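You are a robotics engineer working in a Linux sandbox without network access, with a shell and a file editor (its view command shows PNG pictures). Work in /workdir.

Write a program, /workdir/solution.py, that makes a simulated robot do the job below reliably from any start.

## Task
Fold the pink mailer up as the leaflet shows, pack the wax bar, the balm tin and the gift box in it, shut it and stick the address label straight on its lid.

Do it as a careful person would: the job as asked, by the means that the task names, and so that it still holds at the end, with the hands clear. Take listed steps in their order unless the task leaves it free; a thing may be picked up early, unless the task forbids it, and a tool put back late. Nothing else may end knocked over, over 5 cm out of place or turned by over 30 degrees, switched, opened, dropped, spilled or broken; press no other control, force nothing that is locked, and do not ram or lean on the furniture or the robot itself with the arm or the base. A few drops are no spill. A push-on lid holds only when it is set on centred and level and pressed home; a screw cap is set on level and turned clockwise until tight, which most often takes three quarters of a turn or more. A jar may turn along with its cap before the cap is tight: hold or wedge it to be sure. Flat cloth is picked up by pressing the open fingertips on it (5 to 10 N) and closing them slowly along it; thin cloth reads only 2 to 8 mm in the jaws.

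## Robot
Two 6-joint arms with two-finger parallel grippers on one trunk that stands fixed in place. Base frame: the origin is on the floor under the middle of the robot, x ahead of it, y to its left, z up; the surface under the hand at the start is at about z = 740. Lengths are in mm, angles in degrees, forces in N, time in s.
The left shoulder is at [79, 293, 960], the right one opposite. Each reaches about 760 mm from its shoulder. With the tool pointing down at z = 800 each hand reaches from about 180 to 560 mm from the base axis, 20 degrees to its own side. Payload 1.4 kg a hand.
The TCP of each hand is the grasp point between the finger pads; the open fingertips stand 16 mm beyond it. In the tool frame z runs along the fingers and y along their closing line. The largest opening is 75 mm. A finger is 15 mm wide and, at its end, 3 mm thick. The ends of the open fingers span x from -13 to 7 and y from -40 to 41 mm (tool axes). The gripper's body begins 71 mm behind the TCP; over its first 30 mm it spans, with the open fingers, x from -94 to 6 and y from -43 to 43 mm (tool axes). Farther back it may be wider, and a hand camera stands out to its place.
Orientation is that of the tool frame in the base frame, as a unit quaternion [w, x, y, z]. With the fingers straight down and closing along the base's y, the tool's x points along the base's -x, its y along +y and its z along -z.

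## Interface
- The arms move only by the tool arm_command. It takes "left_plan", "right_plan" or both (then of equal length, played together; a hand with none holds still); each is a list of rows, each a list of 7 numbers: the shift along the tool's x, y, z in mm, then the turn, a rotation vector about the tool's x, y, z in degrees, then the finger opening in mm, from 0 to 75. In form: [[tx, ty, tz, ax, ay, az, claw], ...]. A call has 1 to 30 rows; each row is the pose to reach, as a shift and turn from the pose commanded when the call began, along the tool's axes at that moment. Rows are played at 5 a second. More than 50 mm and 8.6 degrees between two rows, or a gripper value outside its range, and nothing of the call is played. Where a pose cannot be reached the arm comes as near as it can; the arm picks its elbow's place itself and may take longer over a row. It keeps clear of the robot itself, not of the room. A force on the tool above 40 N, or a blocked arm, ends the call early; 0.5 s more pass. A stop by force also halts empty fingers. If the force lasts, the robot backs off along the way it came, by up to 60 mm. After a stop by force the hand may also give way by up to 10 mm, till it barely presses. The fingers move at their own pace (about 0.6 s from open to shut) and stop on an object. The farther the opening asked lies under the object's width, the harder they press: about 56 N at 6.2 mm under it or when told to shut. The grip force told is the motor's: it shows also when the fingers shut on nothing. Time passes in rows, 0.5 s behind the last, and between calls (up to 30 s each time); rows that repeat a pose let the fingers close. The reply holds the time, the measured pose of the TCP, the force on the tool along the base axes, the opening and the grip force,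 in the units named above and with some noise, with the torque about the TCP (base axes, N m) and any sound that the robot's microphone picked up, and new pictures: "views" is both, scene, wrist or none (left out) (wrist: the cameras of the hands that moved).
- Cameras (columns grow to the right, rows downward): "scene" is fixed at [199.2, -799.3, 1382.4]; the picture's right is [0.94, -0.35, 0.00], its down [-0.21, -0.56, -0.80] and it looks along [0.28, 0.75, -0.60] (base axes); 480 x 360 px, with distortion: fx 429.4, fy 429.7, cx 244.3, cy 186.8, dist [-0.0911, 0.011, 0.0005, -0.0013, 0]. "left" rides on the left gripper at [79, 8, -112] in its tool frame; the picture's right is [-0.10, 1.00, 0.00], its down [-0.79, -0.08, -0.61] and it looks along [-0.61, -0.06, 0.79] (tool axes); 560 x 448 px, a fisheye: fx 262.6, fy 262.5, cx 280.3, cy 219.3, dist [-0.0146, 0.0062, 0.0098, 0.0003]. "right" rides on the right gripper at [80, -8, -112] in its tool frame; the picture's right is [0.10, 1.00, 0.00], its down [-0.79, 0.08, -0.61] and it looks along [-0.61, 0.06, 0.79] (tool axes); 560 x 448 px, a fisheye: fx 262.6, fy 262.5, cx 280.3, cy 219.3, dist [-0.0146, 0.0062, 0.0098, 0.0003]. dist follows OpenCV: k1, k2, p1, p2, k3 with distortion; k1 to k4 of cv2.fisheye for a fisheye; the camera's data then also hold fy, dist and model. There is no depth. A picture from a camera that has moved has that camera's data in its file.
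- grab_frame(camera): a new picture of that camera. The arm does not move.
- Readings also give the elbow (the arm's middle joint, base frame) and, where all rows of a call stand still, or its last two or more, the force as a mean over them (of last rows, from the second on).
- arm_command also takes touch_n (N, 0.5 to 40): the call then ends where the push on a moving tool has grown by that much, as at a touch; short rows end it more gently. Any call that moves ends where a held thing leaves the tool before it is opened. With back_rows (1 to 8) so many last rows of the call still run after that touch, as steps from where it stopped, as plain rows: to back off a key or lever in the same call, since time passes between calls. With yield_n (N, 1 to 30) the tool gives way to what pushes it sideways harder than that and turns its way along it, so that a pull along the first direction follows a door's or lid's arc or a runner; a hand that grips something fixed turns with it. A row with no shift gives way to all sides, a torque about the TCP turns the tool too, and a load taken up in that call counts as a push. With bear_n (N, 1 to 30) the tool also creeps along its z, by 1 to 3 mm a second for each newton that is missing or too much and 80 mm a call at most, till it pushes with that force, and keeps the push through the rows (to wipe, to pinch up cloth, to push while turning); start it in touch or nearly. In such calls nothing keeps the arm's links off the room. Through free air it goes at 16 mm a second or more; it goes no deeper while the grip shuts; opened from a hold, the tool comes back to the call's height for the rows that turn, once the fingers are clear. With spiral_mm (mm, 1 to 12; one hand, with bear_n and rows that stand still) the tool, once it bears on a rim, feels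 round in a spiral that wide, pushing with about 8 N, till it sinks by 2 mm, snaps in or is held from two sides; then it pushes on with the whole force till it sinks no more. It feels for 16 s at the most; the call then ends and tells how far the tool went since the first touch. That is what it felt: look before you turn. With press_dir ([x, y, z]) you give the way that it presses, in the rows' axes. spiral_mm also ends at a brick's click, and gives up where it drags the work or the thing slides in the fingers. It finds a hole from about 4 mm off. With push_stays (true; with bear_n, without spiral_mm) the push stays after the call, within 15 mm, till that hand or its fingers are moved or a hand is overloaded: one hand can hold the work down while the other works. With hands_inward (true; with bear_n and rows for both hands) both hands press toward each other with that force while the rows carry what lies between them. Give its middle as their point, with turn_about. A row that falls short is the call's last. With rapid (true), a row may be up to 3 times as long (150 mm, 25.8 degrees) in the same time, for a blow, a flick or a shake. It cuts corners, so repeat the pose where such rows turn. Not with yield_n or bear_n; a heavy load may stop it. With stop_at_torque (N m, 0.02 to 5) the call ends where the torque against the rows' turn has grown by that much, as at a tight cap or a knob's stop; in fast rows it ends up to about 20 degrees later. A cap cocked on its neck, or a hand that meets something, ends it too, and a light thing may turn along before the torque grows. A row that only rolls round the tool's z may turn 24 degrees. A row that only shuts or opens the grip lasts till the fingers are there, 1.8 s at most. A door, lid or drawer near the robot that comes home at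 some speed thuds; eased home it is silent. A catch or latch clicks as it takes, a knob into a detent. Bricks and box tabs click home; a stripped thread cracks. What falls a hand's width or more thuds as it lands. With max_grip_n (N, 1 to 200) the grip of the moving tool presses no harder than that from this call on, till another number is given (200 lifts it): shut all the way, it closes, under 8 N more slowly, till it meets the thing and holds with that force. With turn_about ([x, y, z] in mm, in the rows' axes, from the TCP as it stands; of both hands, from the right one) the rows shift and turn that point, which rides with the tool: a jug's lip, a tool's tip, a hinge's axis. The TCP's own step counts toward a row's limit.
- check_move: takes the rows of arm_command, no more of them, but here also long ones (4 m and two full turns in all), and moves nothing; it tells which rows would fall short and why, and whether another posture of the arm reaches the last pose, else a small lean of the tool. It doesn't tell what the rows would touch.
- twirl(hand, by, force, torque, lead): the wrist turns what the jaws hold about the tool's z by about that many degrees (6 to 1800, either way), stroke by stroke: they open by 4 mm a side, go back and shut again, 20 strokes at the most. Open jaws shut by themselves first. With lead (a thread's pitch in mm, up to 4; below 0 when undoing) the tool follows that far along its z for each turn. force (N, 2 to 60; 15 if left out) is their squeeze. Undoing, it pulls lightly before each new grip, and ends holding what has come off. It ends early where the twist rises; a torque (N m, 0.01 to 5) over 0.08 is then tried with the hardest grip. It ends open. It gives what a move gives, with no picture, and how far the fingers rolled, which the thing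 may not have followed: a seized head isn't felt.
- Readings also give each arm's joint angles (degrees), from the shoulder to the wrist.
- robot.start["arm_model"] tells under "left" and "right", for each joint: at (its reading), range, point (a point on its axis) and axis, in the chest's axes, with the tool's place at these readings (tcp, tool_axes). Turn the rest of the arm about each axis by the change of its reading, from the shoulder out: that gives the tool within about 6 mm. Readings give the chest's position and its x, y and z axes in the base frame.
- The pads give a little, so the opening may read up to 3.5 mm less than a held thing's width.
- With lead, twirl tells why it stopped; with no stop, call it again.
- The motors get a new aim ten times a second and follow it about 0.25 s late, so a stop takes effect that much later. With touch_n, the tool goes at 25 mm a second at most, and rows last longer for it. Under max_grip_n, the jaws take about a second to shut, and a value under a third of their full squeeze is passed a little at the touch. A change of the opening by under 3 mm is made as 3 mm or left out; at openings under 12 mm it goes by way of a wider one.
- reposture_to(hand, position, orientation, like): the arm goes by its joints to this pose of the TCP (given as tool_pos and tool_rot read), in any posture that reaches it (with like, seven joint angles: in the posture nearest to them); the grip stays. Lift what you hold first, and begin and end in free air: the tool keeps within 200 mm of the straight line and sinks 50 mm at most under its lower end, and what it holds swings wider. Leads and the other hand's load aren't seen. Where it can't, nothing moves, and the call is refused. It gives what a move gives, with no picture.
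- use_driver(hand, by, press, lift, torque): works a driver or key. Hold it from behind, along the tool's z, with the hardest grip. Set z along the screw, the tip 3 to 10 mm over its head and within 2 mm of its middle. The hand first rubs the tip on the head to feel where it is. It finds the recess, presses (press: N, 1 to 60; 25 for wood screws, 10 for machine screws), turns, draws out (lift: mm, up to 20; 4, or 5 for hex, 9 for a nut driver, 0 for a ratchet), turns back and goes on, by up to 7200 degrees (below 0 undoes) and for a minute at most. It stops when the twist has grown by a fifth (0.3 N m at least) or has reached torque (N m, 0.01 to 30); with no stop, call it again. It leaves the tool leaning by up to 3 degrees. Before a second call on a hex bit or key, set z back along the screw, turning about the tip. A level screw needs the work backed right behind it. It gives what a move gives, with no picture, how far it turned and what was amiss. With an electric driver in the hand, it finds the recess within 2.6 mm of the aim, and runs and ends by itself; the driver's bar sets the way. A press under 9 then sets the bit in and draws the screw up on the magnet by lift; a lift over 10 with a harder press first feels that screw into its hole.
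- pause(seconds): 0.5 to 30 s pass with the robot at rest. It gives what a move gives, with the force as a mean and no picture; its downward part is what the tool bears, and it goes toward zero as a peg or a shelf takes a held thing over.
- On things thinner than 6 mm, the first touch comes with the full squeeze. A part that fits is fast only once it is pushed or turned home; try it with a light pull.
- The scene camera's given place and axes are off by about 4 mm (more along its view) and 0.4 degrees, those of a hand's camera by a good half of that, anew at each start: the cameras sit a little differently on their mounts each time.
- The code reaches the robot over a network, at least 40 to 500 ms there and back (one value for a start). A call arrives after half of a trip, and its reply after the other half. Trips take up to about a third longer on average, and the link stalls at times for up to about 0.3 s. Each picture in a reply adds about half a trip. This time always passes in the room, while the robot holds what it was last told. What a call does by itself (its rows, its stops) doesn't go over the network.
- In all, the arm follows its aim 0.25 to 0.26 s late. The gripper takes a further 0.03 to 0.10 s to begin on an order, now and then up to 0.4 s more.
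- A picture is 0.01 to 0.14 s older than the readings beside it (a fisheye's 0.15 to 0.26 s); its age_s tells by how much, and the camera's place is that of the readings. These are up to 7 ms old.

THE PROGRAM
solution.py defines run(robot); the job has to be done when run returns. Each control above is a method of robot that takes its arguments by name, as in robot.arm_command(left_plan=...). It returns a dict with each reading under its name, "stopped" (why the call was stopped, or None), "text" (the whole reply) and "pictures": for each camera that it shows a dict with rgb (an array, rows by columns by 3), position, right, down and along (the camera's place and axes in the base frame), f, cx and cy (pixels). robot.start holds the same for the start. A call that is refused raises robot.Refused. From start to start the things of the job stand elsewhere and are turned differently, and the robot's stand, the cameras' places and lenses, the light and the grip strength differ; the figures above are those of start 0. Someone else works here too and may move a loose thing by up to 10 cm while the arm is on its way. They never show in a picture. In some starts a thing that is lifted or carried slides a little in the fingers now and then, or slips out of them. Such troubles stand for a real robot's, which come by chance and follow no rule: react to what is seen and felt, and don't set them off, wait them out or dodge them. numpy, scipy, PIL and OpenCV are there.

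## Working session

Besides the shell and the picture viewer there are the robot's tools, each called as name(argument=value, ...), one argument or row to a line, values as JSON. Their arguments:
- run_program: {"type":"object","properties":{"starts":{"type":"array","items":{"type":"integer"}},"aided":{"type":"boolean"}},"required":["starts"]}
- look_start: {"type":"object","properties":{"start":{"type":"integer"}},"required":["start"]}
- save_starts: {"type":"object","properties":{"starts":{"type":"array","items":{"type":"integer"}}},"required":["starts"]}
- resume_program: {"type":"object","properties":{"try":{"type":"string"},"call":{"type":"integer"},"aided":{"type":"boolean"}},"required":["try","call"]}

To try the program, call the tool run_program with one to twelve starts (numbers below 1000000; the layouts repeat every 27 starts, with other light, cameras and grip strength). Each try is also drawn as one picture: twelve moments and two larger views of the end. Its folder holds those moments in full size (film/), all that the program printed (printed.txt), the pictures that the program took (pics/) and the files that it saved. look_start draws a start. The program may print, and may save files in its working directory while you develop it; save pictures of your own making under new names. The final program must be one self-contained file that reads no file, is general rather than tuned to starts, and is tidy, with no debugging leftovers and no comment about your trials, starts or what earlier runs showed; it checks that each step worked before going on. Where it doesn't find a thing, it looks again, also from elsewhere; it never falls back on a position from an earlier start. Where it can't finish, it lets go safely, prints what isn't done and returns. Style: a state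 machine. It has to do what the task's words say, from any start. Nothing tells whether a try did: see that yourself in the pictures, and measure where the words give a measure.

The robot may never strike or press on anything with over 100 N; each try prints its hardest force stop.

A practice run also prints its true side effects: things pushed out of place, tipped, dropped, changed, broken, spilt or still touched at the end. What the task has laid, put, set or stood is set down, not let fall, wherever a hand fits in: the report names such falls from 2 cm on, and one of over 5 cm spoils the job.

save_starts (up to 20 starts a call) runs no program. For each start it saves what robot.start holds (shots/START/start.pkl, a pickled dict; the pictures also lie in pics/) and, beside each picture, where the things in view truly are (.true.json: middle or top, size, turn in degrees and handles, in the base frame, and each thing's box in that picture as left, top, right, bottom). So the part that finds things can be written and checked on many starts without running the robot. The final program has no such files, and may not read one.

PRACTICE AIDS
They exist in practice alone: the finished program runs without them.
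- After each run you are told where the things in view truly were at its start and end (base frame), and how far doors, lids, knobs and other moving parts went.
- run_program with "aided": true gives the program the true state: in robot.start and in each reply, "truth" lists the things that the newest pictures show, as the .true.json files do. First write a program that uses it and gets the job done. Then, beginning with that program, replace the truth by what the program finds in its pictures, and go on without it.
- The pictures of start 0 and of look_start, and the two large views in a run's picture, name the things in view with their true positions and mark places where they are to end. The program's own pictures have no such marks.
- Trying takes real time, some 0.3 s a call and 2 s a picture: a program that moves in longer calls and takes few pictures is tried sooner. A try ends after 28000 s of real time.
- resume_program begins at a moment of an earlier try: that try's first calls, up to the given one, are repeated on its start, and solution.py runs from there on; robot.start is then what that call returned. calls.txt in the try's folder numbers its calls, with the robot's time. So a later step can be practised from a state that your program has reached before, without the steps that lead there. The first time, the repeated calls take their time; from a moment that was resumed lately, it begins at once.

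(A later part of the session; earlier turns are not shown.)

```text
Trouble while rolling the right wall: the tabs do not click home.
Trouble while rolling the right wall: the right wall is not between the fingers.
Trouble while rolling the right wall: the right wall is not between the fingers.
Trouble while rolling the right wall: the right wall is not between the fingers.
Not done: rolling the right wall, and the steps after it.

start 1003: the program ran to its end; ended at 1458 s after 587 calls; force stops 0; side effects: none; picture: runs/141_start1003/film.png
truly, at the start (base frame, mm): pink mailer middle [452.0, -150.0, 741.0], turned -86.0 degrees; wax bar middle [523.0, 169.0, 753.0], turned -98.0 degrees; pink mailer inside top [456.0, -150.0, 743.0], turned -86.0 degrees; balm tin middle [436.0, 177.0, 753.0], turned -87.0 degrees; gift box middle [611.0, 162.0, 753.0], turned -91.0 degrees; address label middle [502.0, -453.0, 815.0], turned -115.0 degrees; pink mailer right front ear middle [372.0, -271.0, 741.0], turned to -0.0 degrees (shut 90.0, open 0.0); pink mailer front wall middle [364.0, -156.0, 741.0], turned to 0.0 degrees (shut 90.0, open 0.0); pink mailer right outer wall middle [460.0, -276.0, 741.0], turned to -0.0 degrees (shut 90.0, open 0.0); pink mailer right wall top middle [462.0, -312.0, 741.0], turned to 0.0 degrees (shut 90.0, open 0.0); pink mailer left front ear middle [358.0, -41.0, 741.0], turned to -0.0 degrees (shut 90.0, open 0.0); pink mailer right inner wall middle [464.0, -347.0, 741.0], turned to 0.0 degrees (shut 90.0, open 0.0); pink mailer right back ear middle [547.0, -260.0, 741.0], turned to 0.0 degrees (shut 90.0, open 0.0); pink mailer back wall middle [541.0, -145.0, 741.0], turned to -0.0 degrees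 (shut 90.0, open 0.0); pink mailer left outer wall middle [444.0, -25.0, 741.0], turned to -0.0 degrees (shut 90.0, open 0.0); pink mailer left wall top middle [442.0, 11.0, 741.0], turned to 0.0 degrees (shut 90.0, open 0.0)
truly, at the end (base frame, mm): address label middle [428.0, -64.0, 806.0], turned -87.0 degrees; pink mailer left wall top middle [415.0, 50.0, 807.0], turned to 90.2 degrees (shut 90.0, open 0.0); pink mailer right wall top middle [427.0, -130.0, 807.0], turned to 89.6 degrees (shut 90.0, open 0.0); pink mailer left outer wall middle [414.0, 53.0, 774.0], turned to 89.6 degrees (shut 90.0, open 0.0); pink mailer left lid wing middle [416.0, 41.0, 780.0], turned to 91.7 degrees (shut 90.0, open 0.0); pink mailer right outer wall middle [428.0, -134.0, 774.0], turned to 89.6 degrees (shut 90.0, open 0.0); pink mailer right lid wing middle [428.0, -122.0, 780.0], turned to 90.4 degrees (shut 90.0, open 0.0); pink mailer left inner wall middle [415.0, 46.0, 775.0], turned to 89.2 degrees (shut 90.0, open 0.0); pink mailer right inner wall middle [427.0, -126.0, 775.0], turned to 89.8 degrees (shut 90.0, open 0.0); pink mailer lid middle [421.0, -40.0, 804.0], turned to 91.3 degrees (shut 90.0, open 0.0); pink mailer front wall middle [364.0, -44.0, 774.0], turned to 89.3 degrees (shut 90.0, open 0.0); order tray middle [523.0, 169.0, 744.0], turned -95.0 degrees; label feeder middle [536.0, -469.0, 777.0], turned -115.0 degrees
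truly, parts that move: pink mailer right front ear turns from 90 (shut) to 0 (open) degrees: -0 at the start, -14.6 to 142.3 on the way, 89.5 at the end; pink mailer front wall turns from 90 (shut) to 0 (open) degrees: 0 at the start, 0 to 142 on the way, 89.3 at the end; pink mailer right outer wall turns from 90 (shut) to 0 (open) degrees: -0 at the start, -0 to 95.2 on the way, 89.6 at the end; pink mailer right wall top turns from 90 (shut) to 0 (open) degrees: 0 at the start, 0 to 98.2 on the way, 89.6 at the end; pink mailer left front ear turns from 90 (shut) to 0 (open) degrees: -0 at the start, -14.6 to 147.5 on the way, 89.5 at the end; pink mailer right inner wall turns from 90 (shut) to 0 (open) degrees: 0 at the start, 0 to 107.5 on the way, 89.8 at the end; pink mailer right back ear turns from 90 (shut) to 0 (open) degrees: 0 at the start, 0 to 141.2 on the way, 89.5 at the end; pink mailer back wall turns from 90 (shut) to 0 (open) degrees: -0 at the start, -0 to 91.2 on the way, 91.1 at the end

start 1004: the program ran to its end; ended at 1329 s after 563 calls; force stops 0; side effects: none; picture: runs/141_start1004/film.png
truly, at the start (base frame, mm): pink mailer middle [426.0, -121.0, 741.0], turned -109.0 degrees; wax bar middle [521.0, 218.0, 753.0], turned -119.0 degrees; pink mailer inside top [430.0, -123.0, 743.0], turned -109.0 degrees; balm tin middle [442.0, 256.0, 753.0], turned -108.0 degrees; gift box middle [601.0, 180.0, 753.0], turned -112.0 degrees; address label middle [473.0, -466.0, 815.0], turned -75.0 degrees; pink mailer right front ear middle [306.0, -203.0, 741.0], turned to -0.0 degrees (shut 90.0, open 0.0); pink mailer right outer wall middle [386.0, -241.0, 741.0], turned to -0.0 degrees (shut 90.0, open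 0.0); pink mailer right wall top middle [375.0, -275.0, 741.0], turned to 0.0 degrees (shut 90.0, open 0.0); pink mailer right inner wall middle [363.0, -308.0, 741.0], turned to 0.0 degrees (shut 90.0, open 0.0); pink mailer front wall middle [342.0, -93.0, 741.0], turned to 0.0 degrees (shut 90.0, open 0.0); pink mailer right back ear middle [473.0, -258.0, 741.0], turned to 0.0 degrees (shut 90.0, open 0.0); pink mailer back wall middle [511.0, -150.0, 741.0], turned to -0.0 degrees (shut 90.0, open 0.0); pink mailer left front ear middle [379.0, 16.0, 741.0], turned to -0.0 degrees (shut 90.0, open 0.0); pink mailer right lid wing middle [560.0, -278.0, 741.0], turned to 0.0 degrees (shut 90.0, open 0.0); pink mailer left outer wall middle [466.0, -2.0, 741.0], turned to -0.0 degrees (shut 90.0, open 0.0)
truly, at the end (base frame, mm): address label middle [434.0, -62.0, 806.0], turned -90.0 degrees; pink mailer left wall top middle [432.0, 55.0, 807.0], turned to 89.9 degrees (shut 90.0, open 0.0); pink mailer right wall top middle [436.0, -126.0, 806.0], turned to 91.2 degrees (shut 90.0, open 0.0); pink mailer right lid wing middle [437.0, -118.0, 780.0], turned to 89.3 degrees (shut 90.0, open 0.0); pink mailer right outer wall middle [436.0, -129.0, 774.0], turned to 89.6 degrees (shut 90.0, open 0.0); pink mailer left outer wall middle [432.0, 58.0, 774.0], turned to 89.6 degrees (shut 90.0, open 0.0); pink mailer left lid wing middle [434.0, 46.0, 780.0], turned to 91.2 degrees (shut 90.0, open 0.0); pink mailer right inner wall middle [436.0, -122.0, 774.0], turned to 88.2 degrees (shut 90.0, open 0.0); pink mailer left inner wall middle [432.0, 51.0, 775.0], turned to 89.4 degrees (shut 90.0, open 0.0); pink mailer lid middle [435.0, -36.0, 804.0], turned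 to 91.4 degrees (shut 90.0, open 0.0); pink mailer front wall middle [377.0, -37.0, 774.0], turned to 89.4 degrees (shut 90.0, open 0.0); order tray middle [521.0, 218.0, 744.0], turned -116.0 degrees; pink mailer back wall middle [490.0, -35.0, 774.0], turned to 91.0 degrees (shut 90.0, open 0.0); label feeder middle [510.0, -456.0, 777.0], turned -75.0 degrees
truly, parts that move: pink mailer right front ear turns from 90 (shut) to 0 (open) degrees: -0 at the start, -27.9 to 144.6 on the way, 89.5 at the end; pink mailer right outer wall turns from 90 (shut) to 0 (open) degrees: -0 at the start, -0 to 96.4 on the way, 89.6 at the end; pink mailer right wall top turns from 90 (shut) to 0 (open) degrees: 0 at the start, 0 to 99 on the way, 91.2 at the end; pink mailer right inner wall turns from 90 (shut) to 0 (open) degrees: 0 at the start, -0.1 to 106.7 on the way, 88.2 at the end; pink mailer front wall turns from 90 (shut) to 0 (open) degrees: 0 at the start, 0 to 146.9 on the way, 89.4 at the end; pink mailer right back ear turns from 90 (shut) to 0 (open) degrees: 0 at the start, 0 to 145 on the way, 89.5 at the end; pink mailer back wall turns from 90 (shut) to 0 (open) degrees: -0 at the start, -0 to 91.2 on the way, 91 at the end; pink mailer left front ear turns from 90 (shut) to 0 (open) degrees: -0 at the start, -27.9 to 150.1 on the way, 89.5 at the end

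start 1005: the program ran to its end; ended at 804 s after 395 calls; force stops 0; side effects: order box front is still touched; picture: runs/141_start1005/film.png
truly, at the start (base frame, mm): pink mailer middle [373.0, -148.0, 741.0], turned -65.0 degrees; wax bar middle [467.0, 194.0, 753.0], turned -86.0 degrees; pink mailer inside top [377.0, -147.0, 743.0], turned -65.0 degrees; balm tin middle [379.0, 183.0, 753.0], turned -75.0 degrees; gift box middle [554.0, 205.0, 753.0], turned -79.0 degrees; address label middle [425.0, -460.0, 815.0], turned -108.0 degrees; pink mailer front wall middle [293.0, -186.0, 741.0], turned to 0.0 degrees (shut 90.0, open 0.0); pink mailer right front ear middle [342.0, -290.0, 741.0], turned to -0.0 degrees (shut 90.0, open 0.0); pink mailer right outer wall middle [426.0, -263.0, 741.0], turned to -0.0 degrees (shut 90.0, open 0.0); pink mailer back wall middle [454.0, -111.0, 741.0], turned to -0.0 degrees (shut 90.0, open 0.0); pink mailer right wall top middle [441.0, -295.0, 741.0], turned to 0.0 degrees (shut 90.0, open 0.0); pink mailer left front ear middle [245.0, -81.0, 741.0], turned to -0.0 degrees (shut 90.0, open 0.0); pink mailer right back ear middle [501.0, -216.0, 741.0], turned to 0.0 degrees (shut 90.0, open 0.0); pink mailer left outer wall middle [320.0, -34.0, 741.0], turned to -0.0 degrees (shut 90.0, open 0.0); pink mailer right inner wall middle [456.0, -327.0, 741.0], turned to 0.0 degrees (shut 90.0, open 0.0); pink mailer left back ear middle [404.0, -7.0, 741.0], turned to 0.0 degrees (shut 90.0, open 0.0)
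truly, at the end (base frame, mm): pink mailer middle [416.0, -3.0, 770.0], turned -92.0 degrees; wax bar middle [467.0, 194.0, 753.0], turned -86.0 degrees; balm tin middle [379.0, 183.0, 753.0], turned -75.0 degrees; gift box middle [554.0, 205.0, 753.0], turned -79.0 degrees; pink mailer left front ear middle [398.0, 90.0, 828.0], turned to 83.9 degrees (shut 90.0, open 0.0); pink mailer left outer wall middle [431.0, 114.0, 789.0], turned to 42.1 degrees (shut 90.0, open 0.0); pink mailer left wall top middle [444.0, 140.0, 810.0], turned to 0.9 degrees (shut 90.0, open 0.0); pink mailer front wall middle [370.0, -2.0, 831.0], turned to 63.9 degrees (shut 90.0, open 0.0); pink mailer left inner wall middle [457.0, 165.0, 831.0], turned to 1.0 degrees (shut 90.0, open 0.0); pink mailer right front ear middle [392.0, -96.0, 828.0], turned to 81.5 degrees (shut 90.0, open 0.0); pink mailer right inner wall middle [445.0, -178.0, 826.0], turned to 1.1 degrees (shut 90.0, open 0.0); pink mailer left back ear middle [494.0, 92.0, 770.0], turned to 72.5 degrees (shut 90.0, open 0.0); pink mailer right wall top middle [434.0, -151.0, 807.0], turned to 1.0 degrees (shut 90.0, open 0.0); pink mailer right outer wall middle [423.0, -122.0, 788.0], turned to 38.4 degrees (shut 90.0, open 0.0); pink mailer back wall middle [497.0, -5.0, 747.0], turned to 40.5 degrees (shut 90.0, open 0.0); order tray middle [467.0, 194.0, 744.0], turned -83.0 degrees
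truly, parts that move: pink mailer front wall turns from 90 (shut) to 0 (open) degrees: 0 at the start, 0 to 114.8 on the way, 63.9 at the end; pink mailer right front ear turns from 90 (shut) to 0 (open) degrees: -0 at the start, -0 to 151.8 on the way, 81.5 at the end; pink mailer right outer wall turns from 90 (shut) to 0 (open) degrees: -0 at the start, -0 to 95.3 on the way, 38.4 at the end; pink mailer back wall turns from 90 (shut) to 0 (open) degrees: -0 at the start, -0 to 88.9 on the way, 40.5 at the end; pink mailer right wall top turns from 90 (shut) to 0 (open) degrees: 0 at the start, 0 to 5.6 on the way, 1 at the end; pink mailer left front ear turns from 90 (shut) to 0 (open) degrees: -0 at the start, -0 to 144.9 on the way, 83.9 at the end; pink mailer right back ear turns from 90 (shut) to 0 (open) degrees: 0 at the start, 0 to 141.6 on the way, 83.9 at the end; pink mailer left outer wall turns from 90 (shut) to 0 (open) degrees: -0 at the start, -0.1 to 94.8 on the way, 42.1 at the end
Trouble while finding the mailer: the pictures of the blank do not agree.
Trouble while standing the walls upright: the right hand has shut on 0 mm.
Trouble while standing the walls upright: the front stands at 66 degrees.
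Trouble while standing the walls upright: the front stands at 66 degrees.
Trouble while standing the walls upright: the front stands at 66 degrees.
Trouble while standing the walls upright: the front stands at 66 degrees.
Not done: standing the walls upright, and the steps after it.

start 1006: the program ran to its end; ended at 1439 s after 561 calls; force stops 1, the hardest at 44 N; side effects: none; picture: runs/141_start1006/film.png
truly, at the start (base frame, mm): pink mailer middle [448.0, -64.0, 741.0], turned -74.0 degrees; wax bar middle [529.0, 263.0, 753.0], turned -89.0 degrees; pink mailer inside top [452.0, -63.0, 743.0], turned -74.0 degrees; balm tin middle [441.0, 257.0, 753.0], turned -78.0 degrees; gift box middle [616.0, 270.0, 753.0], turned -82.0 degrees; address label middle [515.0, -437.0, 815.0], turned -79.0 degrees; pink mailer front wall middle [363.0, -88.0, 741.0], turned to 0.0 degrees (shut 90.0, open 0.0); pink mailer left front ear middle [333.0, 23.0, 741.0], turned to -0.0 degrees (shut 90.0, open 0.0); pink mailer right front ear middle [395.0, -199.0, 741.0], turned to -0.0 degrees (shut 90.0, open 0.0); pink mailer left outer wall middle [414.0, 57.0, 741.0], turned to -0.0 degrees (shut 90.0, open 0.0); pink mailer left wall top middle [404.0, 91.0, 741.0], turned to 0.0 degrees (shut 90.0, open 0.0); pink mailer left inner wall middle [395.0, 125.0, 741.0], turned to 0.0 degrees (shut 90.0, open 0.0); pink mailer right outer wall middle [482.0, -186.0, 741.0], turned to -0.0 degrees (shut 90.0, open 0.0); pink mailer right wall top middle [492.0, -220.0, 741.0], turned to 0.0 degrees (shut 90.0, open 0.0); pink mailer back wall middle [534.0, -40.0, 741.0], turned to -0.0 degrees (shut 90.0, open 0.0); pink mailer left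 back ear middle [501.0, 70.0, 741.0], turned to 0.0 degrees (shut 90.0, open 0.0)
truly, at the end (base frame, mm): address label middle [437.0, -41.0, 806.0], turned -75.0 degrees; pink mailer left wall top middle [402.0, 68.0, 807.0], turned to 88.7 degrees (shut 90.0, open 0.0); pink mailer right wall top middle [450.0, -106.0, 807.0], turned to 89.6 degrees (shut 90.0, open 0.0); pink mailer left lid wing middle [405.0, 61.0, 780.0], turned to 89.1 degrees (shut 90.0, open 0.0); pink mailer left outer wall middle [401.0, 71.0, 774.0], turned to 89.6 degrees (shut 90.0, open 0.0); pink mailer right lid wing middle [449.0, -98.0, 780.0], turned to 89.1 degrees (shut 90.0, open 0.0); pink mailer right outer wall middle [451.0, -109.0, 774.0], turned to 89.6 degrees (shut 90.0, open 0.0); pink mailer left inner wall middle [403.0, 64.0, 775.0], turned to 90.6 degrees (shut 90.0, open 0.0); pink mailer right inner wall middle [449.0, -102.0, 775.0], turned to 89.7 degrees (shut 90.0, open 0.0); pink mailer lid middle [426.0, -19.0, 804.0], turned to 91.3 degrees (shut 90.0, open 0.0); pink mailer front wall middle [371.0, -34.0, 774.0], turned to 89.3 degrees (shut 90.0, open 0.0); order tray middle [529.0, 263.0, 744.0], turned -86.0 degrees; label feeder middle [552.0, -430.0, 777.0], turned -79.0 degrees
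truly, parts that move: pink mailer front wall turns from 90 (shut) to 0 (open) degrees: 0 at the start, 0 to 147.2 on the way, 89.3 at the end; pink mailer left front ear turns from 90 (shut) to 0 (open) degrees: -0 at the start, -28.1 to 147.2 on the way, 89.5 at the end; pink mailer right front ear turns from 90 (shut) to 0 (open) degrees: -0 at the start, -28.1 to 142.4 on the way, 89.5 at the end; pink mailer left outer wall turns from 90 (shut) to 0 (open) degrees: -0 at the start, -0 to 95.6 on the way, 89.6 at the end; pink mailer left wall top turns from 90 (shut) to 0 (open) degrees: 0 at the start, 0 to 99 on the way, 88.7 at the end; pink mailer left inner wall turns from 90 (shut) to 0 (open) degrees: 0 at the start, 0 to 109.3 on the way, 90.6 at the end; pink mailer right outer wall turns from 90 (shut) to 0 (open) degrees: -0 at the start, -0 to 95.7 on the way, 89.6 at the end; pink mailer right wall top turns from 90 (shut) to 0 (open) degrees: 0 at the start, 0 to 98.5 on the way, 89.6 at the end
Trouble while packing: the wax bar has been moved.

start 1007: the program ran to its end; ended at 1293 s after 542 calls; force stops 1, the hardest at 40 N; side effects: none; picture: runs/141_start1007/film.png
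truly, at the start (base frame, mm): pink mailer middle [363.0, 31.0, 741.0], turned -66.0 degrees; wax bar middle [401.0, 344.0, 753.0], turned -106.0 degrees; pink mailer inside top [366.0, 33.0, 743.0], turned -66.0 degrees; balm tin middle [315.0, 364.0, 753.0], turned -95.0 degrees; gift box middle [486.0, 325.0, 753.0], turned -99.0 degrees; address label middle [377.0, -346.0, 815.0], turned -80.0 degrees; label feeder middle [415.0, -339.0, 777.0], turned -80.0 degrees; orange t-shirt middle [561.0, -519.0, 770.0], its own corners (two of the hem, then the upper outer ends) [[573.0, -551.0, 749.0], [579.0, -525.0, 741.0], [648.0, -461.0, 741.0], [462.0, -546.0, 742.0]], the middle of its top edge [545.0, -476.0, 742.0], 22% lying open; pink mailer right inner wall middle [444.0, -148.0, 741.0], turned to 0.0 degrees (shut 90.0, open 0.0); pink mailer right front ear middle [331.0, -110.0, 741.0], turned to -0.0 degrees (shut 90.0, open 0.0); order tray middle [401.0, 344.0, 744.0], turned -103.0 degrees; pink mailer right wall top middle [430.0, -116.0, 741.0], turned to 0.0 degrees (shut 90.0, open 0.0); pink mailer right outer wall middle [415.0, -83.0, 741.0], turned to -0.0 degrees (shut 90.0, open 0.0); pink mailer left inner wall middle [281.0, 211.0, 741.0], turned to 0.0 degrees (shut 90.0, open 0.0); pink mailer front wall middle [282.0, -5.0, 741.0], turned to 0.0 degrees (shut 90.0, open 0.0)
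truly, at the end (base frame, mm): address label middle [438.0, -22.0, 806.0], turned -75.0 degrees; pink mailer right wall top middle [450.0, -88.0, 807.0], turned to 90.1 degrees (shut 90.0, open 0.0); pink mailer left wall top middle [405.0, 87.0, 807.0], turned to 88.2 degrees (shut 90.0, open 0.0); pink mailer right lid wing middle [450.0, -80.0, 780.0], turned to 89.1 degrees (shut 90.0, open 0.0); pink mailer right outer wall middle [451.0, -91.0, 774.0], turned to 89.6 degrees (shut 90.0, open 0.0); pink mailer left lid wing middle [408.0, 80.0, 780.0], turned to 89.1 degrees (shut 90.0, open 0.0); pink mailer left outer wall middle [404.0, 90.0, 774.0], turned to 89.6 degrees (shut 90.0, open 0.0); pink mailer right inner wall middle [449.0, -84.0, 775.0], turned to 89.3 degrees (shut 90.0, open 0.0); pink mailer left inner wall middle [406.0, 83.0, 775.0], turned to 91.2 degrees (shut 90.0, open 0.0); pink mailer lid middle [428.0, 0.0, 804.0], turned to 91.3 degrees (shut 90.0, open 0.0); pink mailer front wall middle [373.0, -15.0, 774.0], turned to 89.3 degrees (shut 90.0, open 0.0); label feeder middle [415.0, -339.0, 777.0], turned -80.0 degrees; order tray middle [401.0, 344.0, 744.0], turned -103.0 degrees; mailer leaflet middle [777.0, 19.0, 873.0], turned -102.0 degrees; orange t-shirt middle [561.0, -519.0, 770.0], its own corners (two of the hem, then the upper outer ends) [[573.0, -551.0, 749.0], [579.0, -525.0, 741.0], [648.0, -461.0, 741.0], [462.0, -546.0, 742.0]], the middle of its top edge [545.0, -476.0, 742.0], 22% lying open
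truly, parts that move: pink mailer right inner wall turns from 90 (shut) to 0 (open) degrees: 0 at the start, 0 to 108.2 on the way, 89.3 at the end; pink mailer right front ear turns from 90 (shut) to 0 (open) degrees: -0 at the start, -36.7 to 143.6 on the way, 89.5 at the end; pink mailer right wall top turns from 90 (shut) to 0 (open) degrees: 0 at the start, 0 to 98.3 on the way, 90.1 at the end; pink mailer right outer wall turns from 90 (shut) to 0 (open) degrees: -0 at the start, -0 to 95 on the way, 89.6 at the end; pink mailer left inner wall turns from 90 (shut) to 0 (open) degrees: 0 at the start, 0 to 107.6 on the way, 91.2 at the end; pink mailer front wall turns from 90 (shut) to 0 (open) degrees: 0 at the start, 0 to 149.3 on the way, 89.3 at the end; pink mailer right back ear turns from 90 (shut) to 0 (open) degrees: 0 at the start, 0 to 145.2 on the way, 89.5 at the end; pink mailer back wall turns from 90 (shut) to 0 (open) degrees: -0 at the start, -0.1 to 91.2 on the way, 91.1 at the end
Trouble while packing: the gift box has been moved.

start 1008: the program ran to its end; ended at 1363 s after 589 calls; force stops 0; side effects: none; picture: runs/141_start1008/film.png
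truly, at the start (base frame, mm): pink mailer middle [339.0, 42.0, 741.0], turned -107.0 degrees; wax bar middle [400.0, 388.0, 753.0], turned -87.0 degrees; pink mailer inside top [342.0, 41.0, 743.0], turned -107.0 degrees; balm tin middle [313.0, 378.0, 753.0], turned -76.0 degrees; gift box middle [488.0, 397.0, 753.0], turned -80.0 degrees; address label middle [394.0, -275.0, 815.0], turned -64.0 degrees; pink mailer right front ear middle [222.0, -43.0, 741.0], turned to -0.0 degrees (shut 90.0, open 0.0); pink mailer front wall middle [254.0, 68.0, 741.0], turned to 0.0 degrees (shut 90.0, open 0.0); pink mailer right outer wall middle [302.0, -78.0, 741.0], turned to -0.0 degrees (shut 90.0, open 0.0); pink mailer right wall top middle [292.0, -113.0, 741.0], turned to 0.0 degrees (shut 90.0, open 0.0); pink mailer right inner wall middle [282.0, -147.0, 741.0], turned to 0.0 degrees (shut 90.0, open 0.0); pink mailer right back ear middle [389.0, -93.0, 741.0], turned to 0.0 degrees (shut 90.0, open 0.0); pink mailer back wall middle [424.0, 17.0, 741.0], turned to -0.0 degrees (shut 90.0, open 0.0); pink mailer left front ear middle [288.0, 178.0, 741.0], turned to -0.0 degrees (shut 90.0, open 0.0); pink mailer left inner wall middle [395.0, 231.0, 741.0], turned to 0.0 degrees (shut 90.0, open 0.0); pink mailer left wall top middle [385.0, 197.0, 741.0], turned to 0.0 degrees (shut 90.0, open 0.0)
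truly, at the end (base frame, mm): address label middle [431.0, 7.0, 806.0], turned -75.0 degrees; pink mailer left wall top middle [396.0, 116.0, 807.0], turned to 90.0 degrees (shut 90.0, open 0.0); pink mailer right wall top middle [443.0, -58.0, 807.0], turned to 90.1 degrees (shut 90.0, open 0.0); pink mailer left lid wing middle [400.0, 109.0, 780.0], turned to 89.1 degrees (shut 90.0, open 0.0); pink mailer left outer wall middle [396.0, 119.0, 774.0], turned to 89.6 degrees (shut 90.0, open 0.0); pink mailer right lid wing middle [443.0, -51.0, 780.0], turned to 89.1 degrees (shut 90.0, open 0.0); pink mailer right outer wall middle [444.0, -62.0, 774.0], turned to 89.6 degrees (shut 90.0, open 0.0); pink mailer left inner wall middle [397.0, 112.0, 775.0], turned to 89.4 degrees (shut 90.0, open 0.0); pink mailer right inner wall middle [442.0, -55.0, 775.0], turned to 89.3 degrees (shut 90.0, open 0.0); label feeder middle [428.0, -259.0, 777.0], turned -64.0 degrees; pink mailer lid middle [420.0, 29.0, 804.0], turned to 91.3 degrees (shut 90.0, open 0.0); pink mailer front wall middle [365.0, 14.0, 774.0], turned to 89.3 degrees (shut 90.0, open 0.0); order tray middle [400.0, 388.0, 744.0], turned -84.0 degrees; orange t-shirt middle [561.0, -469.0, 770.0], its own corners (two of the hem, then the upper outer ends) [[573.0, -501.0, 749.0], [579.0, -475.0, 741.0], [648.0, -411.0, 741.0], [462.0, -496.0, 742.0]], the middle of its top edge [545.0, -426.0, 742.0], 22% lying open; mailer leaflet middle [787.0, 33.0, 873.0], turned -100.0 degrees
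truly, parts that move: pink mailer right front ear turns from 90 (shut) to 0 (open) degrees: -0 at the start, -27.9 to 142.7 on the way, 89.5 at the end; pink mailer front wall turns from 90 (shut) to 0 (open) degrees: 0 at the start, 0 to 147.2 on the way, 89.3 at the end; pink mailer right outer wall turns from 90 (shut) to 0 (open) degrees: -0 at the start, -0.1 to 95 on the way, 89.6 at the end; pink mailer right wall top turns from 90 (shut) to 0 (open) degrees: 0 at the start, 0 to 99.4 on the way, 90.1 at the end; pink mailer right inner wall turns from 90 (shut) to 0 (open) degrees: 0 at the start, 0 to 109.8 on the way, 89.3 at the end; pink mailer right back ear turns from 90 (shut) to 0 (open) degrees: 0 at the start, 0 to 144.7 on the way, 89.5 at the end; pink mailer back wall turns from 90 (shut) to 0 (open) degrees: -0 at the start, -0.1 to 91.2 on the way, 91.1 at the end; pink mailer left front ear turns from 90 (shut) to 0 (open) degrees: -0 at the start, -27.9 to 148.9 on the way, 89.5 at the end

start 1009: the program ran to its end; ended at 1476 s after 582 calls; force stops 0; side effects: none; picture: runs/141_start1009/film.png
truly, at the start (base frame, mm): pink mailer middle [384.0, -99.0, 741.0], turned -93.0 degrees; wax bar middle [452.0, 234.0, 753.0], turned -87.0 degrees; pink mailer inside top [388.0, -99.0, 743.0], turned -93.0 degrees; balm tin middle [364.0, 225.0, 753.0], turned -76.0 degrees; gift box middle [539.0, 242.0, 753.0], turned -80.0 degrees; address label middle [437.0, -414.0, 815.0], turned -97.0 degrees; pink mailer right outer wall middle [378.0, -225.0, 741.0], turned to -0.0 degrees (shut 90.0, open 0.0); pink mailer right front ear middle [291.0, -209.0, 741.0], turned to -0.0 degrees (shut 90.0, open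 0.0); pink mailer right wall top middle [376.0, -260.0, 741.0], turned to 0.0 degrees (shut 90.0, open 0.0); pink mailer front wall middle [296.0, -94.0, 741.0], turned to 0.0 degrees (shut 90.0, open 0.0); pink mailer right inner wall middle [374.0, -296.0, 741.0], turned to 0.0 degrees (shut 90.0, open 0.0); pink mailer right back ear middle [466.0, -218.0, 741.0], turned to 0.0 degrees (shut 90.0, open 0.0); pink mailer back wall middle [473.0, -104.0, 741.0], turned to -0.0 degrees (shut 90.0, open 0.0); pink mailer left front ear middle [303.0, 21.0, 741.0], turned to -0.0 degrees (shut 90.0, open 0.0); pink mailer left outer wall middle [391.0, 27.0, 741.0], turned to -0.0 degrees (shut 90.0, open 0.0); pink mailer right lid wing middle [555.0, -214.0, 741.0], turned to 0.0 degrees (shut 90.0, open 0.0)
truly, at the end (base frame, mm): address label middle [431.0, -36.0, 806.0], turned -93.0 degrees; pink mailer left wall top middle [430.0, 79.0, 806.0], turned to 90.9 degrees (shut 90.0, open 0.0); pink mailer right wall top middle [424.0, -102.0, 807.0], turned to 88.3 degrees (shut 90.0, open 0.0); pink mailer left lid wing middle [431.0, 71.0, 780.0], turned to 89.1 degrees (shut 90.0, open 0.0); pink mailer right lid wing middle [425.0, -94.0, 780.0], turned to 89.1 degrees (shut 90.0, open 0.0); pink mailer right outer wall middle [424.0, -105.0, 774.0], turned to 89.6 degrees (shut 90.0, open 0.0); pink mailer left outer wall middle [430.0, 82.0, 774.0], turned to 89.6 degrees (shut 90.0, open 0.0); pink mailer right inner wall middle [424.0, -98.0, 775.0], turned to 91.1 degrees (shut 90.0, open 0.0); pink mailer left inner wall middle [430.0, 75.0, 774.0], turned to 88.4 degrees (shut 90.0, open 0.0); pink mailer lid middle [427.0, -12.0, 804.0], turned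 to 91.3 degrees (shut 90.0, open 0.0); order tray middle [452.0, 234.0, 744.0], turned -84.0 degrees; pink mailer front wall middle [370.0, -10.0, 774.0], turned to 89.3 degrees (shut 90.0, open 0.0); label feeder middle [475.0, -418.0, 777.0], turned -97.0 degrees
truly, parts that move: pink mailer right outer wall turns from 90 (shut) to 0 (open) degrees: -0 at the start, -0 to 95.1 on the way, 89.6 at the end; pink mailer right front ear turns from 90 (shut) to 0 (open) degrees: -0 at the start, -41.2 to 144 on the way, 89.5 at the end; pink mailer right wall top turns from 90 (shut) to 0 (open) degrees: 0 at the start, 0 to 98.8 on the way, 88.3 at the end; pink mailer front wall turns from 90 (shut) to 0 (open) degrees: 0 at the start, 0 to 150.5 on the way, 89.3 at the end; pink mailer right inner wall turns from 90 (shut) to 0 (open) degrees: 0 at the start, 0 to 109.5 on the way, 91.1 at the end; pink mailer right back ear turns from 90 (shut) to 0 (open) degrees: 0 at the start, 0 to 141.7 on the way, 89.5 at the end; pink mailer back wall turns from 90 (shut) to 0 (open) degrees: -0 at the start, -0 to 91.2 on the way, 91.1 at the end; pink mailer left front ear turns from 90 (shut) to 0 (open) degrees: -0 at the start, -41.2 to 125.2 on the way, 89.5 at the end

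start 1010: the program ran to its end; ended at 1438 s after 586 calls; force stops 1, the hardest at 40 N; side effects: none; picture: runs/141_start1010/film.png
truly, at the start (base frame, mm): pink mailer middle [441.0, -55.0, 741.0], turned -81.0 degrees; wax bar middle [502.0, 283.0, 753.0], turned -89.0 degrees; pink mailer inside top [445.0, -55.0, 743.0], turned -81.0 degrees; balm tin middle [414.0, 278.0, 753.0], turned -78.0 degrees; gift box middle [590.0, 289.0, 753.0], turned -82.0 degrees; address label middle [507.0, -346.0, 815.0], turned -84.0 degrees; pink mailer front wall middle [354.0, -69.0, 741.0], turned to 0.0 degrees (shut 90.0, open 0.0); pink mailer right front ear middle [373.0, -183.0, 741.0], turned to -0.0 degrees (shut 90.0, open 0.0); pink mailer left inner wall middle [410.0, 139.0, 741.0], turned to 0.0 degrees (shut 90.0, open 0.0); pink mailer left front ear middle [337.0, 45.0, 741.0], turned to -0.0 degrees (shut 90.0, open 0.0); pink mailer right outer wall middle [461.0, -180.0, 741.0], turned to -0.0 degrees (shut 90.0, open 0.0); pink mailer left wall top middle [416.0, 105.0, 741.0], turned to 0.0 degrees (shut 90.0, open 0.0); pink mailer right wall top middle [467.0, -215.0, 741.0], turned to 0.0 degrees (shut 90.0, open 0.0); pink mailer left outer wall middle [421.0, 69.0, 741.0], turned to -0.0 degrees (shut 90.0, open 0.0); pink mailer right inner wall middle [472.0, -250.0, 741.0], turned to 0.0 degrees (shut 90.0, open 0.0); order tray middle [502.0, 283.0, 744.0], turned -86.0 degrees
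truly, at the end (base frame, mm): address label middle [420.0, -35.0, 806.0], turned -90.0 degrees; pink mailer left wall top middle [414.0, 81.0, 807.0], turned to 89.2 degrees (shut 90.0, open 0.0); pink mailer right wall top middle [415.0, -99.0, 807.0], turned to 89.0 degrees (shut 90.0, open 0.0); pink mailer left lid wing middle [416.0, 73.0, 780.0], turned to 89.1 degrees (shut 90.0, open 0.0); pink mailer left outer wall middle [414.0, 84.0, 774.0], turned to 89.6 degrees (shut 90.0, open 0.0); pink mailer right lid wing middle [416.0, -92.0, 780.0], turned to 89.1 degrees (shut 90.0, open 0.0); pink mailer right outer wall middle [415.0, -103.0, 774.0], turned to 89.6 degrees (shut 90.0, open 0.0); pink mailer left inner wall middle [414.0, 77.0, 775.0], turned to 90.1 degrees (shut 90.0, open 0.0); pink mailer right inner wall middle [415.0, -96.0, 775.0], turned to 90.4 degrees (shut 90.0, open 0.0); pink mailer lid middle [415.0, -9.0, 804.0], turned to 91.3 degrees (shut 90.0, open 0.0); pink mailer front wall middle [358.0, -9.0, 774.0], turned to 89.3 degrees (shut 90.0, open 0.0); order tray middle [502.0, 283.0, 744.0], turned -86.0 degrees; label feeder middle [545.0, -342.0, 777.0], turned -84.0 degrees
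truly, parts that move: pink mailer front wall turns from 90 (shut) to 0 (open) degrees: 0 at the start, 0 to 147.1 on the way, 89.3 at the end; pink mailer right front ear turns from 90 (shut) to 0 (open) degrees: -0 at the start, -27.9 to 143.1 on the way, 89.5 at the end; pink mailer left inner wall turns from 90 (shut) to 0 (open) degrees: 0 at the start, -0.1 to 109.2 on the way, 90.1 at the end; pink mailer left front ear turns from 90 (shut) to 0 (open) degrees: -0 at the start, -27.9 to 148.9 on the way, 89.5 at the end; pink mailer right outer wall turns from 90 (shut) to 0 (open) degrees: -0 at the start, -0 to 95.2 on the way, 89.6 at the end; pink mailer left wall top turns from 90 (shut) to 0 (open) degrees: 0 at the start, -0.1 to 98.4 on the way, 89.2 at the end; pink mailer right wall top turns from 90 (shut) to 0 (open) degrees: 0 at the start, 0 to 98.3 on the way, 89 at the end; pink mailer left outer wall turns from 90 (shut) to 0 (open) degrees: -0 at the start, -0 to 95.5 on the way, 89.6 at the end

start 1011: the program ran to its end; ended at 1197 s after 493 calls; force stops 0; side effects: none; picture: runs/141_start1011/film.png
truly, at the start (base frame, mm): pink mailer middle [387.0, -116.0, 741.0], turned -66.0 degrees; wax bar middle [465.0, 270.0, 753.0], turned -109.0 degrees; pink mailer inside top [390.0, -114.0, 743.0], turned -66.0 degrees; balm tin middle [380.0, 294.0, 753.0], turned -98.0 degrees; gift box middle [550.0, 246.0, 753.0], turned -102.0 degrees; address label middle [467.0, -447.0, 815.0], turned -81.0 degrees; pink mailer left inner wall middle [306.0, 64.0, 741.0], turned to 0.0 degrees (shut 90.0, open 0.0); pink mailer left wall top middle [320.0, 32.0, 741.0], turned to 0.0 degrees (shut 90.0, open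 0.0); pink mailer left outer wall middle [335.0, -1.0, 741.0], turned to -0.0 degrees (shut 90.0, open 0.0); pink mailer left front ear middle [260.0, -47.0, 741.0], turned to -0.0 degrees (shut 90.0, open 0.0); pink mailer left back ear middle [419.0, 25.0, 741.0], turned to 0.0 degrees (shut 90.0, open 0.0); label feeder middle [504.0, -441.0, 777.0], turned -81.0 degrees; pink mailer right front ear middle [354.0, -257.0, 741.0], turned to -0.0 degrees (shut 90.0, open 0.0); pink mailer left lid wing middle [504.0, 53.0, 741.0], turned to 0.0 degrees (shut 90.0, open 0.0); pink mailer front wall middle [306.0, -153.0, 741.0], turned to 0.0 degrees (shut 90.0, open 0.0); pink mailer right inner wall middle [468.0, -295.0, 741.0], turned to 0.0 degrees (shut 90.0, open 0.0)
truly, at the end (base frame, mm): address label middle [422.0, -45.0, 806.0], turned -88.0 degrees; pink mailer left wall top middle [415.0, 69.0, 806.0], turned to 90.6 degrees (shut 90.0, open 0.0); pink mailer right wall top middle [421.0, -112.0, 807.0], turned to 89.3 degrees (shut 90.0, open 0.0); pink mailer left lid wing middle [416.0, 61.0, 780.0], turned to 89.1 degrees (shut 90.0, open 0.0); pink mailer left outer wall middle [414.0, 72.0, 774.0], turned to 89.6 degrees (shut 90.0, open 0.0); pink mailer right lid wing middle [422.0, -104.0, 780.0], turned to 89.1 degrees (shut 90.0, open 0.0); pink mailer right outer wall middle [421.0, -115.0, 774.0], turned to 89.6 degrees (shut 90.0, open 0.0); pink mailer left inner wall middle [415.0, 65.0, 774.0], turned to 88.8 degrees (shut 90.0, open 0.0); pink mailer right inner wall middle [421.0, -108.0, 775.0], turned to 90.1 degrees (shut 90.0, open 0.0); pink mailer lid middle [418.0, -21.0, 804.0], turned to 91.3 degrees (shut 90.0, open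 0.0); pink mailer front wall middle [361.0, -23.0, 774.0], turned to 89.3 degrees (shut 90.0, open 0.0); order tray middle [465.0, 270.0, 744.0], turned -106.0 degrees; label feeder middle [504.0, -441.0, 777.0], turned -81.0 degrees; mailer leaflet middle [806.0, -114.0, 873.0], turned -86.0 degrees
truly, parts that move: pink mailer left inner wall turns from 90 (shut) to 0 (open) degrees: 0 at the start, 0 to 110.7 on the way, 88.8 at the end; pink mailer left wall top turns from 90 (shut) to 0 (open) degrees: 0 at the start, 0 to 98.3 on the way, 90.6 at the end; pink mailer left outer wall turns from 90 (shut) to 0 (open) degrees: -0 at the start, -0 to 95.3 on the way, 89.6 at the end; pink mailer left front ear turns from 90 (shut) to 0 (open) degrees: -0 at the start, -27.9 to 150.3 on the way, 89.5 at the end; pink mailer left back ear turns from 90 (shut) to 0 (open) degrees: 0 at the start, 0 to 143.4 on the way, 89.5 at the end; pink mailer right front ear turns from 90 (shut) to 0 (open) degrees: -0 at the start, -27.9 to 145.2 on the way, 89.5 at the end; pink mailer left lid wing turns from 90 (shut) to 0 (open) degrees: 0 at the start, -2 to 151.1 on the way, 89.1 at the end; pink mailer front wall turns from 90 (shut) to 0 (open) degrees: 0 at the start, 0 to 147.1 on the way, 89.3 at the end
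```

```bash
cd /workdir && ls runs/141_start1005 runs/141_start1005/film && ls runs/141_start1005/pics | wc -l && ls runs/141_start1005/pics | tail -8 && sed -n '100,104p' runs/141_start1005/calls.txt | cut -c1-400; cat src/40_motion.py
```

```text
runs/141_start1005:
calls.txt
film
film.png
pics
printed.txt
solution.py

runs/141_start1005/film:
00_0s.png
01_39s.png
02_67s.png
03_100s.png
04_128s.png
05_189s.png
06_241s.png
07_347s.png
08_440s.png
09_607s.png
10_719s.png
11_804s.png
238
423_left.json
423_left.png
424_right.json
424_right.png
438_left.json
438_left.png
439_right.json
439_right.png
100 178.4 s arm_command
101 185.1 s arm_command
102 185.9 s arm_command
103 186.8 s arm_command
104 187.7 s arm_command

# ---------------------------------------------------------------- moving

class Trouble(Exception):
    """A step did not go as it should."""


class NoRoom(Trouble):
    """There is no clear way for a hand."""


class Slipped(Trouble):
    """What the hand carried has left it."""


class Stopped(Trouble):
    """The robot has ended a move early."""


class Stop:
    """A place on a hand's way: its pose, its opening and the force that its fingertips exert."""

    def __init__(self, tool, opening=None, push=(0, 0, 0), angles=None):
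        self.tool, self.opening, self.push, self.angles = tool, opening, push, angles or {}


def between(first, last, part):
    """The pose part of the way along the fingertips' straight line."""
    return first @ pose(TIP) @ nudge(difference(first @ pose(TIP), last @ pose(TIP)) * part) @ pose(-TIP)


def eased(run):
    """The rows after the first of a run (rows by arms by values), slowed down toward its end."""
    sizes = np.abs(np.diff(run[..., :6], axis=0) / [1, 1, 1, 2, 2, 2]).max((1, 2)) + 1e-3
    left, rows = np.r_[np.cumsum(sizes[::-1])[::-1], 0], np.arange(len(run))
    marks = [float(rows[-1])]
    while marks[-1] > 1e-6:
        way = np.interp(marks[-1], rows, left)
        marks.append(max(marks[-1] - 1, np.interp(-(way + 0.15 + np.sqrt(1.2 * way)), -left, rows)))
    return np.apply_along_axis(lambda values: np.interp(marks[-2::-1], rows, values), 0, run)


class Hands:
    """Moves both arms to true poses and takes pictures."""

    def __init__(self, robot):
        self.robot = robot
        self.left, self.right = self.arms = [Arm(name, robot.start) for name in ("left", "right")]
        self.reply = robot.start
        self.clicks = 0
        self.touched = set()    # the folds that the fingers have worked on since the last look

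    def call(self, control, **arguments):
        self.reply = getattr(self.robot, control)(**arguments)
        for arm in self.arms:
            arm.read(self.reply)
        self.clicks += sum(line.count("click") for line in self.reply["text"].splitlines() if line.startswith("heard"))
        return self.reply

    def look(self, arm):
        view = View(self.robot.grab_frame(camera=arm.name)["pictures"][arm.name])
        view.arm, view.q, view.slack, view.opening = arm, arm.q, arm.slack, arm.width
        view.told_mount = inverse(arm.reading) @ view.pose
        view.pose = view.reckoned = arm.tool @ arm.true_mount
        return view

    def set_aim(self, arm):
        """Give the motors their aim outright, or the nearest that they accept; after this it is known exactly."""
        aim = arm.aim
        for part in (0, 0.15, 0.3, 0.6, 1):
            arm.aim = between(aim, arm.reading, part)
            x, y, z, w = Rotation.from_matrix(arm.aim[:3, :3]).as_quat().tolist()
            with suppress(self.robot.Refused):
                return self.call("reposture_to", hand=arm.name, position=arm.aim[:3, 3].tolist(),
                                 orientation=[w, x, y, z], like=np.insert(arm.angles(arm.aim), 2, 0).tolist())
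        raise Trouble(f"the {arm.name} arm takes no aim")

    def renew_aims(self, arms):
        for _ in range(4):
            if not any(self.set_aim(arm)["stopped"] for arm in arms):
                return
            arms = self.arms        # a stop takes the aim from both arms
        for arm in self.arms:
            arm.rest_at(arm.tool)
        raise Trouble("the arms are stopped again and again")

    def reposture(self, arm, tool):
        arm.rest_at(tool)
        self.renew_aims([arm])

    def drive(self, plans, openings=None, pushes=None, **options):
        """Play runs of motor angles, openings and forces, five a second."""
        openings = {arm: np.atleast_1d(run) for arm, run in (openings or {}).items()}
        pushes = {arm: np.atleast_2d(run) for arm, run in (pushes or {}).items()}
        count = max(len(run) for runs in (plans, openings, pushes) for run in runs.values())

        def padded(run):
            return np.asarray(run, float)[np.minimum(np.arange(count), len(run) - 1)]

        tracks = {}
        for arm in {**plans, **openings, **pushes}:
            q = np.clip(padded(plans.get(arm, [arm.wanted])), arm.limits[:, 0] + 3, arm.limits[:, 1] - 3)
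            tracks[arm] = ([arm.aim, *arm.aims(q, padded(pushes.get(arm, [arm.push])))],
                           padded(openings.get(arm, [arm.opening])))
        rows = []
        for i in range(count):
            sixes = {arm: difference(aims[i], aims[i + 1]) for arm, (aims, _) in tracks.items()}
            size = max(max(np.linalg.norm(s[:3]) / 48, np.linalg.norm(s[3:]) / 8, 1e-6) for s in sixes.values())
            rows += [{arm: (aims[i] @ nudge(sixes[arm] * part), widths[i]) for arm, (aims, widths) in tracks.items()}
                     for part in steps(0, 1, 1 / size)]
        while rows:
            turns = [max(np.linalg.norm(difference(arm.aim, row[arm][0])[3:]) for arm in row) for row in rows[:30]]
            count = np.sum(np.maximum.accumulate(turns) < 160)
            part, rows = rows[:count], rows[count:]
            arguments = {arm.name + "_plan": [[*difference(arm.aim, row[arm][0]).tolist(), float(row[arm][1])]
                                              for row in part] for arm in tracks}
            for arm in tracks:
                arm.aim, arm.opening = part[-1][arm]
            reply = self.call("arm_command", **arguments, **options)
            short = [float(way) for way in re.findall(r"short by ([\d.]+) mm", reply["text"])]
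            why = reply["stopped"] or ("out of reach" if sum(short) > 25 else "")
            slipped = "left the tool" in why
            if slipped and not any(arm.held for arm in tracks):      # a fold gave way between the fingers
                done = int(re.search(r"\d+", why + " 30").group())
                for arm in tracks:
                    arm.aim = part[:done][-1][arm][0]
                self.renew_aims(self.arms)
                rows = part[min(done, len(part) - 1):] + rows
            elif why:
                for arm in tracks:
                    arm.rest_at(arm.tool)
                self.renew_aims(self.arms)
                raise (Slipped if slipped else Stopped)(f"the arm was stopped: {why}")
            elif short:
                self.renew_aims(tracks)

    def play(self, runs, **options):
        """Play rows of motor angles, opening and force for each arm, with a gentle end."""
        rows = eased(np.stack([[np.r_[arm.wanted, arm.opening, arm.push], *run] for arm, run in runs.items()], 1))
        self.drive(*[{arm: rows[:, i, part] for i, arm in enumerate(runs)} for part in (slice(6), 6, slice(7, 10))],
                   **options)

    def together(self, ways, stride=20.0, twist=5.0, **options):
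        """Take hands along straight lines through their stops, in step with each other."""
        runs = {arm: [] for arm in ways}
        last = {arm: (arm.goal, np.r_[arm.opening, arm.push]) for arm in ways}
        for stops in zip(*ways.values()):
            stops = [stop if isinstance(stop, Stop) else Stop(stop) for stop in stops]
            sixes = [difference(last[arm][0] @ pose(TIP), stop.tool @ pose(TIP)) for arm, stop in zip(ways, stops)]
            size = max(max(np.linalg.norm(six[:3]) / stride, np.linalg.norm(six[3:]) / twist, 1) for six in sixes)
            for arm, stop in zip(ways, stops):
                self.touched.update(stop.angles)
                tool, rest = last[arm]
                last[arm] = stop.tool, np.r_[rest[0] if stop.opening is None else stop.opening, stop.push]
                parts = steps(0, 1, 1 / size)
                angles = arm.motor_angles(np.array([between(tool, stop.tool, part) for part in parts]))
                runs[arm] += list(np.c_[angles, rest + np.outer(parts, last[arm][1] - rest)])
        self.play(runs, **options)

    def move(self, arm, *stops, **options):
        self.together({arm: stops}, **options)

    def swing(self, targets, openings=None):
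        """Take hands to poses through free air, by the joints."""
        changes = {arm: arm.motor_angles(tool) - arm.wanted for arm, tool in targets.items()}
        size = np.abs(np.array([*changes.values()]) / [4, 4, 5, 6, 6, 7]).max() + 1e-6
        self.play({arm: [np.r_[arm.wanted + change * part, (openings or {}).get(arm, arm.opening), 0, 0, 0]
                         for part in steps(0, 1, 1 / size)] for arm, change in changes.items()})
        for arm, change in changes.items():
            if np.abs(arm.strain).max() < 6:
                arm.learn_friction(np.abs(change) > 4)
                continue
            self.renew_aims([arm])
            if np.abs(arm.strain).max() > 6:
                raise Trouble(f"the {arm.name} arm is held up")

    def press(self, arm, force):
        """Build up a force on what the fingertips touch; an arm whose aim lay much farther off would count as blocked."""
        force = force * min(1, 208 / np.linalg.norm(arm.compliance() @ force))
        self.drive({}, pushes={arm: np.linspace(arm.push, force, 4)[1:]})

    def insist(self, arms, direction, most, tolerance=2.0):
        """Push harder along a direction until the fingertips have got there; gives what is still missing."""
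        for attempt in range(6):
            missing = {arm: (apply(arm.goal, TIP) - apply(arm.tool, TIP)) @ direction for arm in arms}
            more = {arm: min(way / (direction @ arm.compliance() @ direction), most - arm.push @ direction, 3)
                    for arm, way in missing.items() if way > tolerance}
            if max(more.values(), default=0) < 0.2 or attempt == 5:
                return max(missing.values())
            self.drive({}, pushes={arm: arm.push + np.outer(steps(0, force, 1), direction) for arm, force in more.items()})

    def steer(self, ways, leeway=24.0, **options):
        """Take hands from stop to stop, and make up by force for what their fingertips fall short."""
        extra = {arm: np.zeros(3) for arm in ways}
        for stops in zip(*ways.values()):
            self.together({arm: [Stop(stop.tool, stop.opening, stop.push + extra[arm], stop.angles)]
                           for arm, stop in zip(ways, stops)}, stride=3, **options)
            self.note(('steer', *[arm.push.round(1).tolist() for arm in ways]))
            for arm in ways:
                missing = apply(arm.goal, TIP) - apply(arm.tool, TIP)
                if np.linalg.norm(missing) > leeway:
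                    raise Trouble(f"the {arm.name} hand is held up")
                extra[arm] += 0.7 * np.linalg.solve(arm.compliance() + np.eye(3), missing)
                extra[arm] *= min(1, 4 / (np.linalg.norm(extra[arm]) + 1e-9))

    def grip(self, arm, opening, **options):
        self.drive({}, {arm: [opening] * 2}, **options)
```

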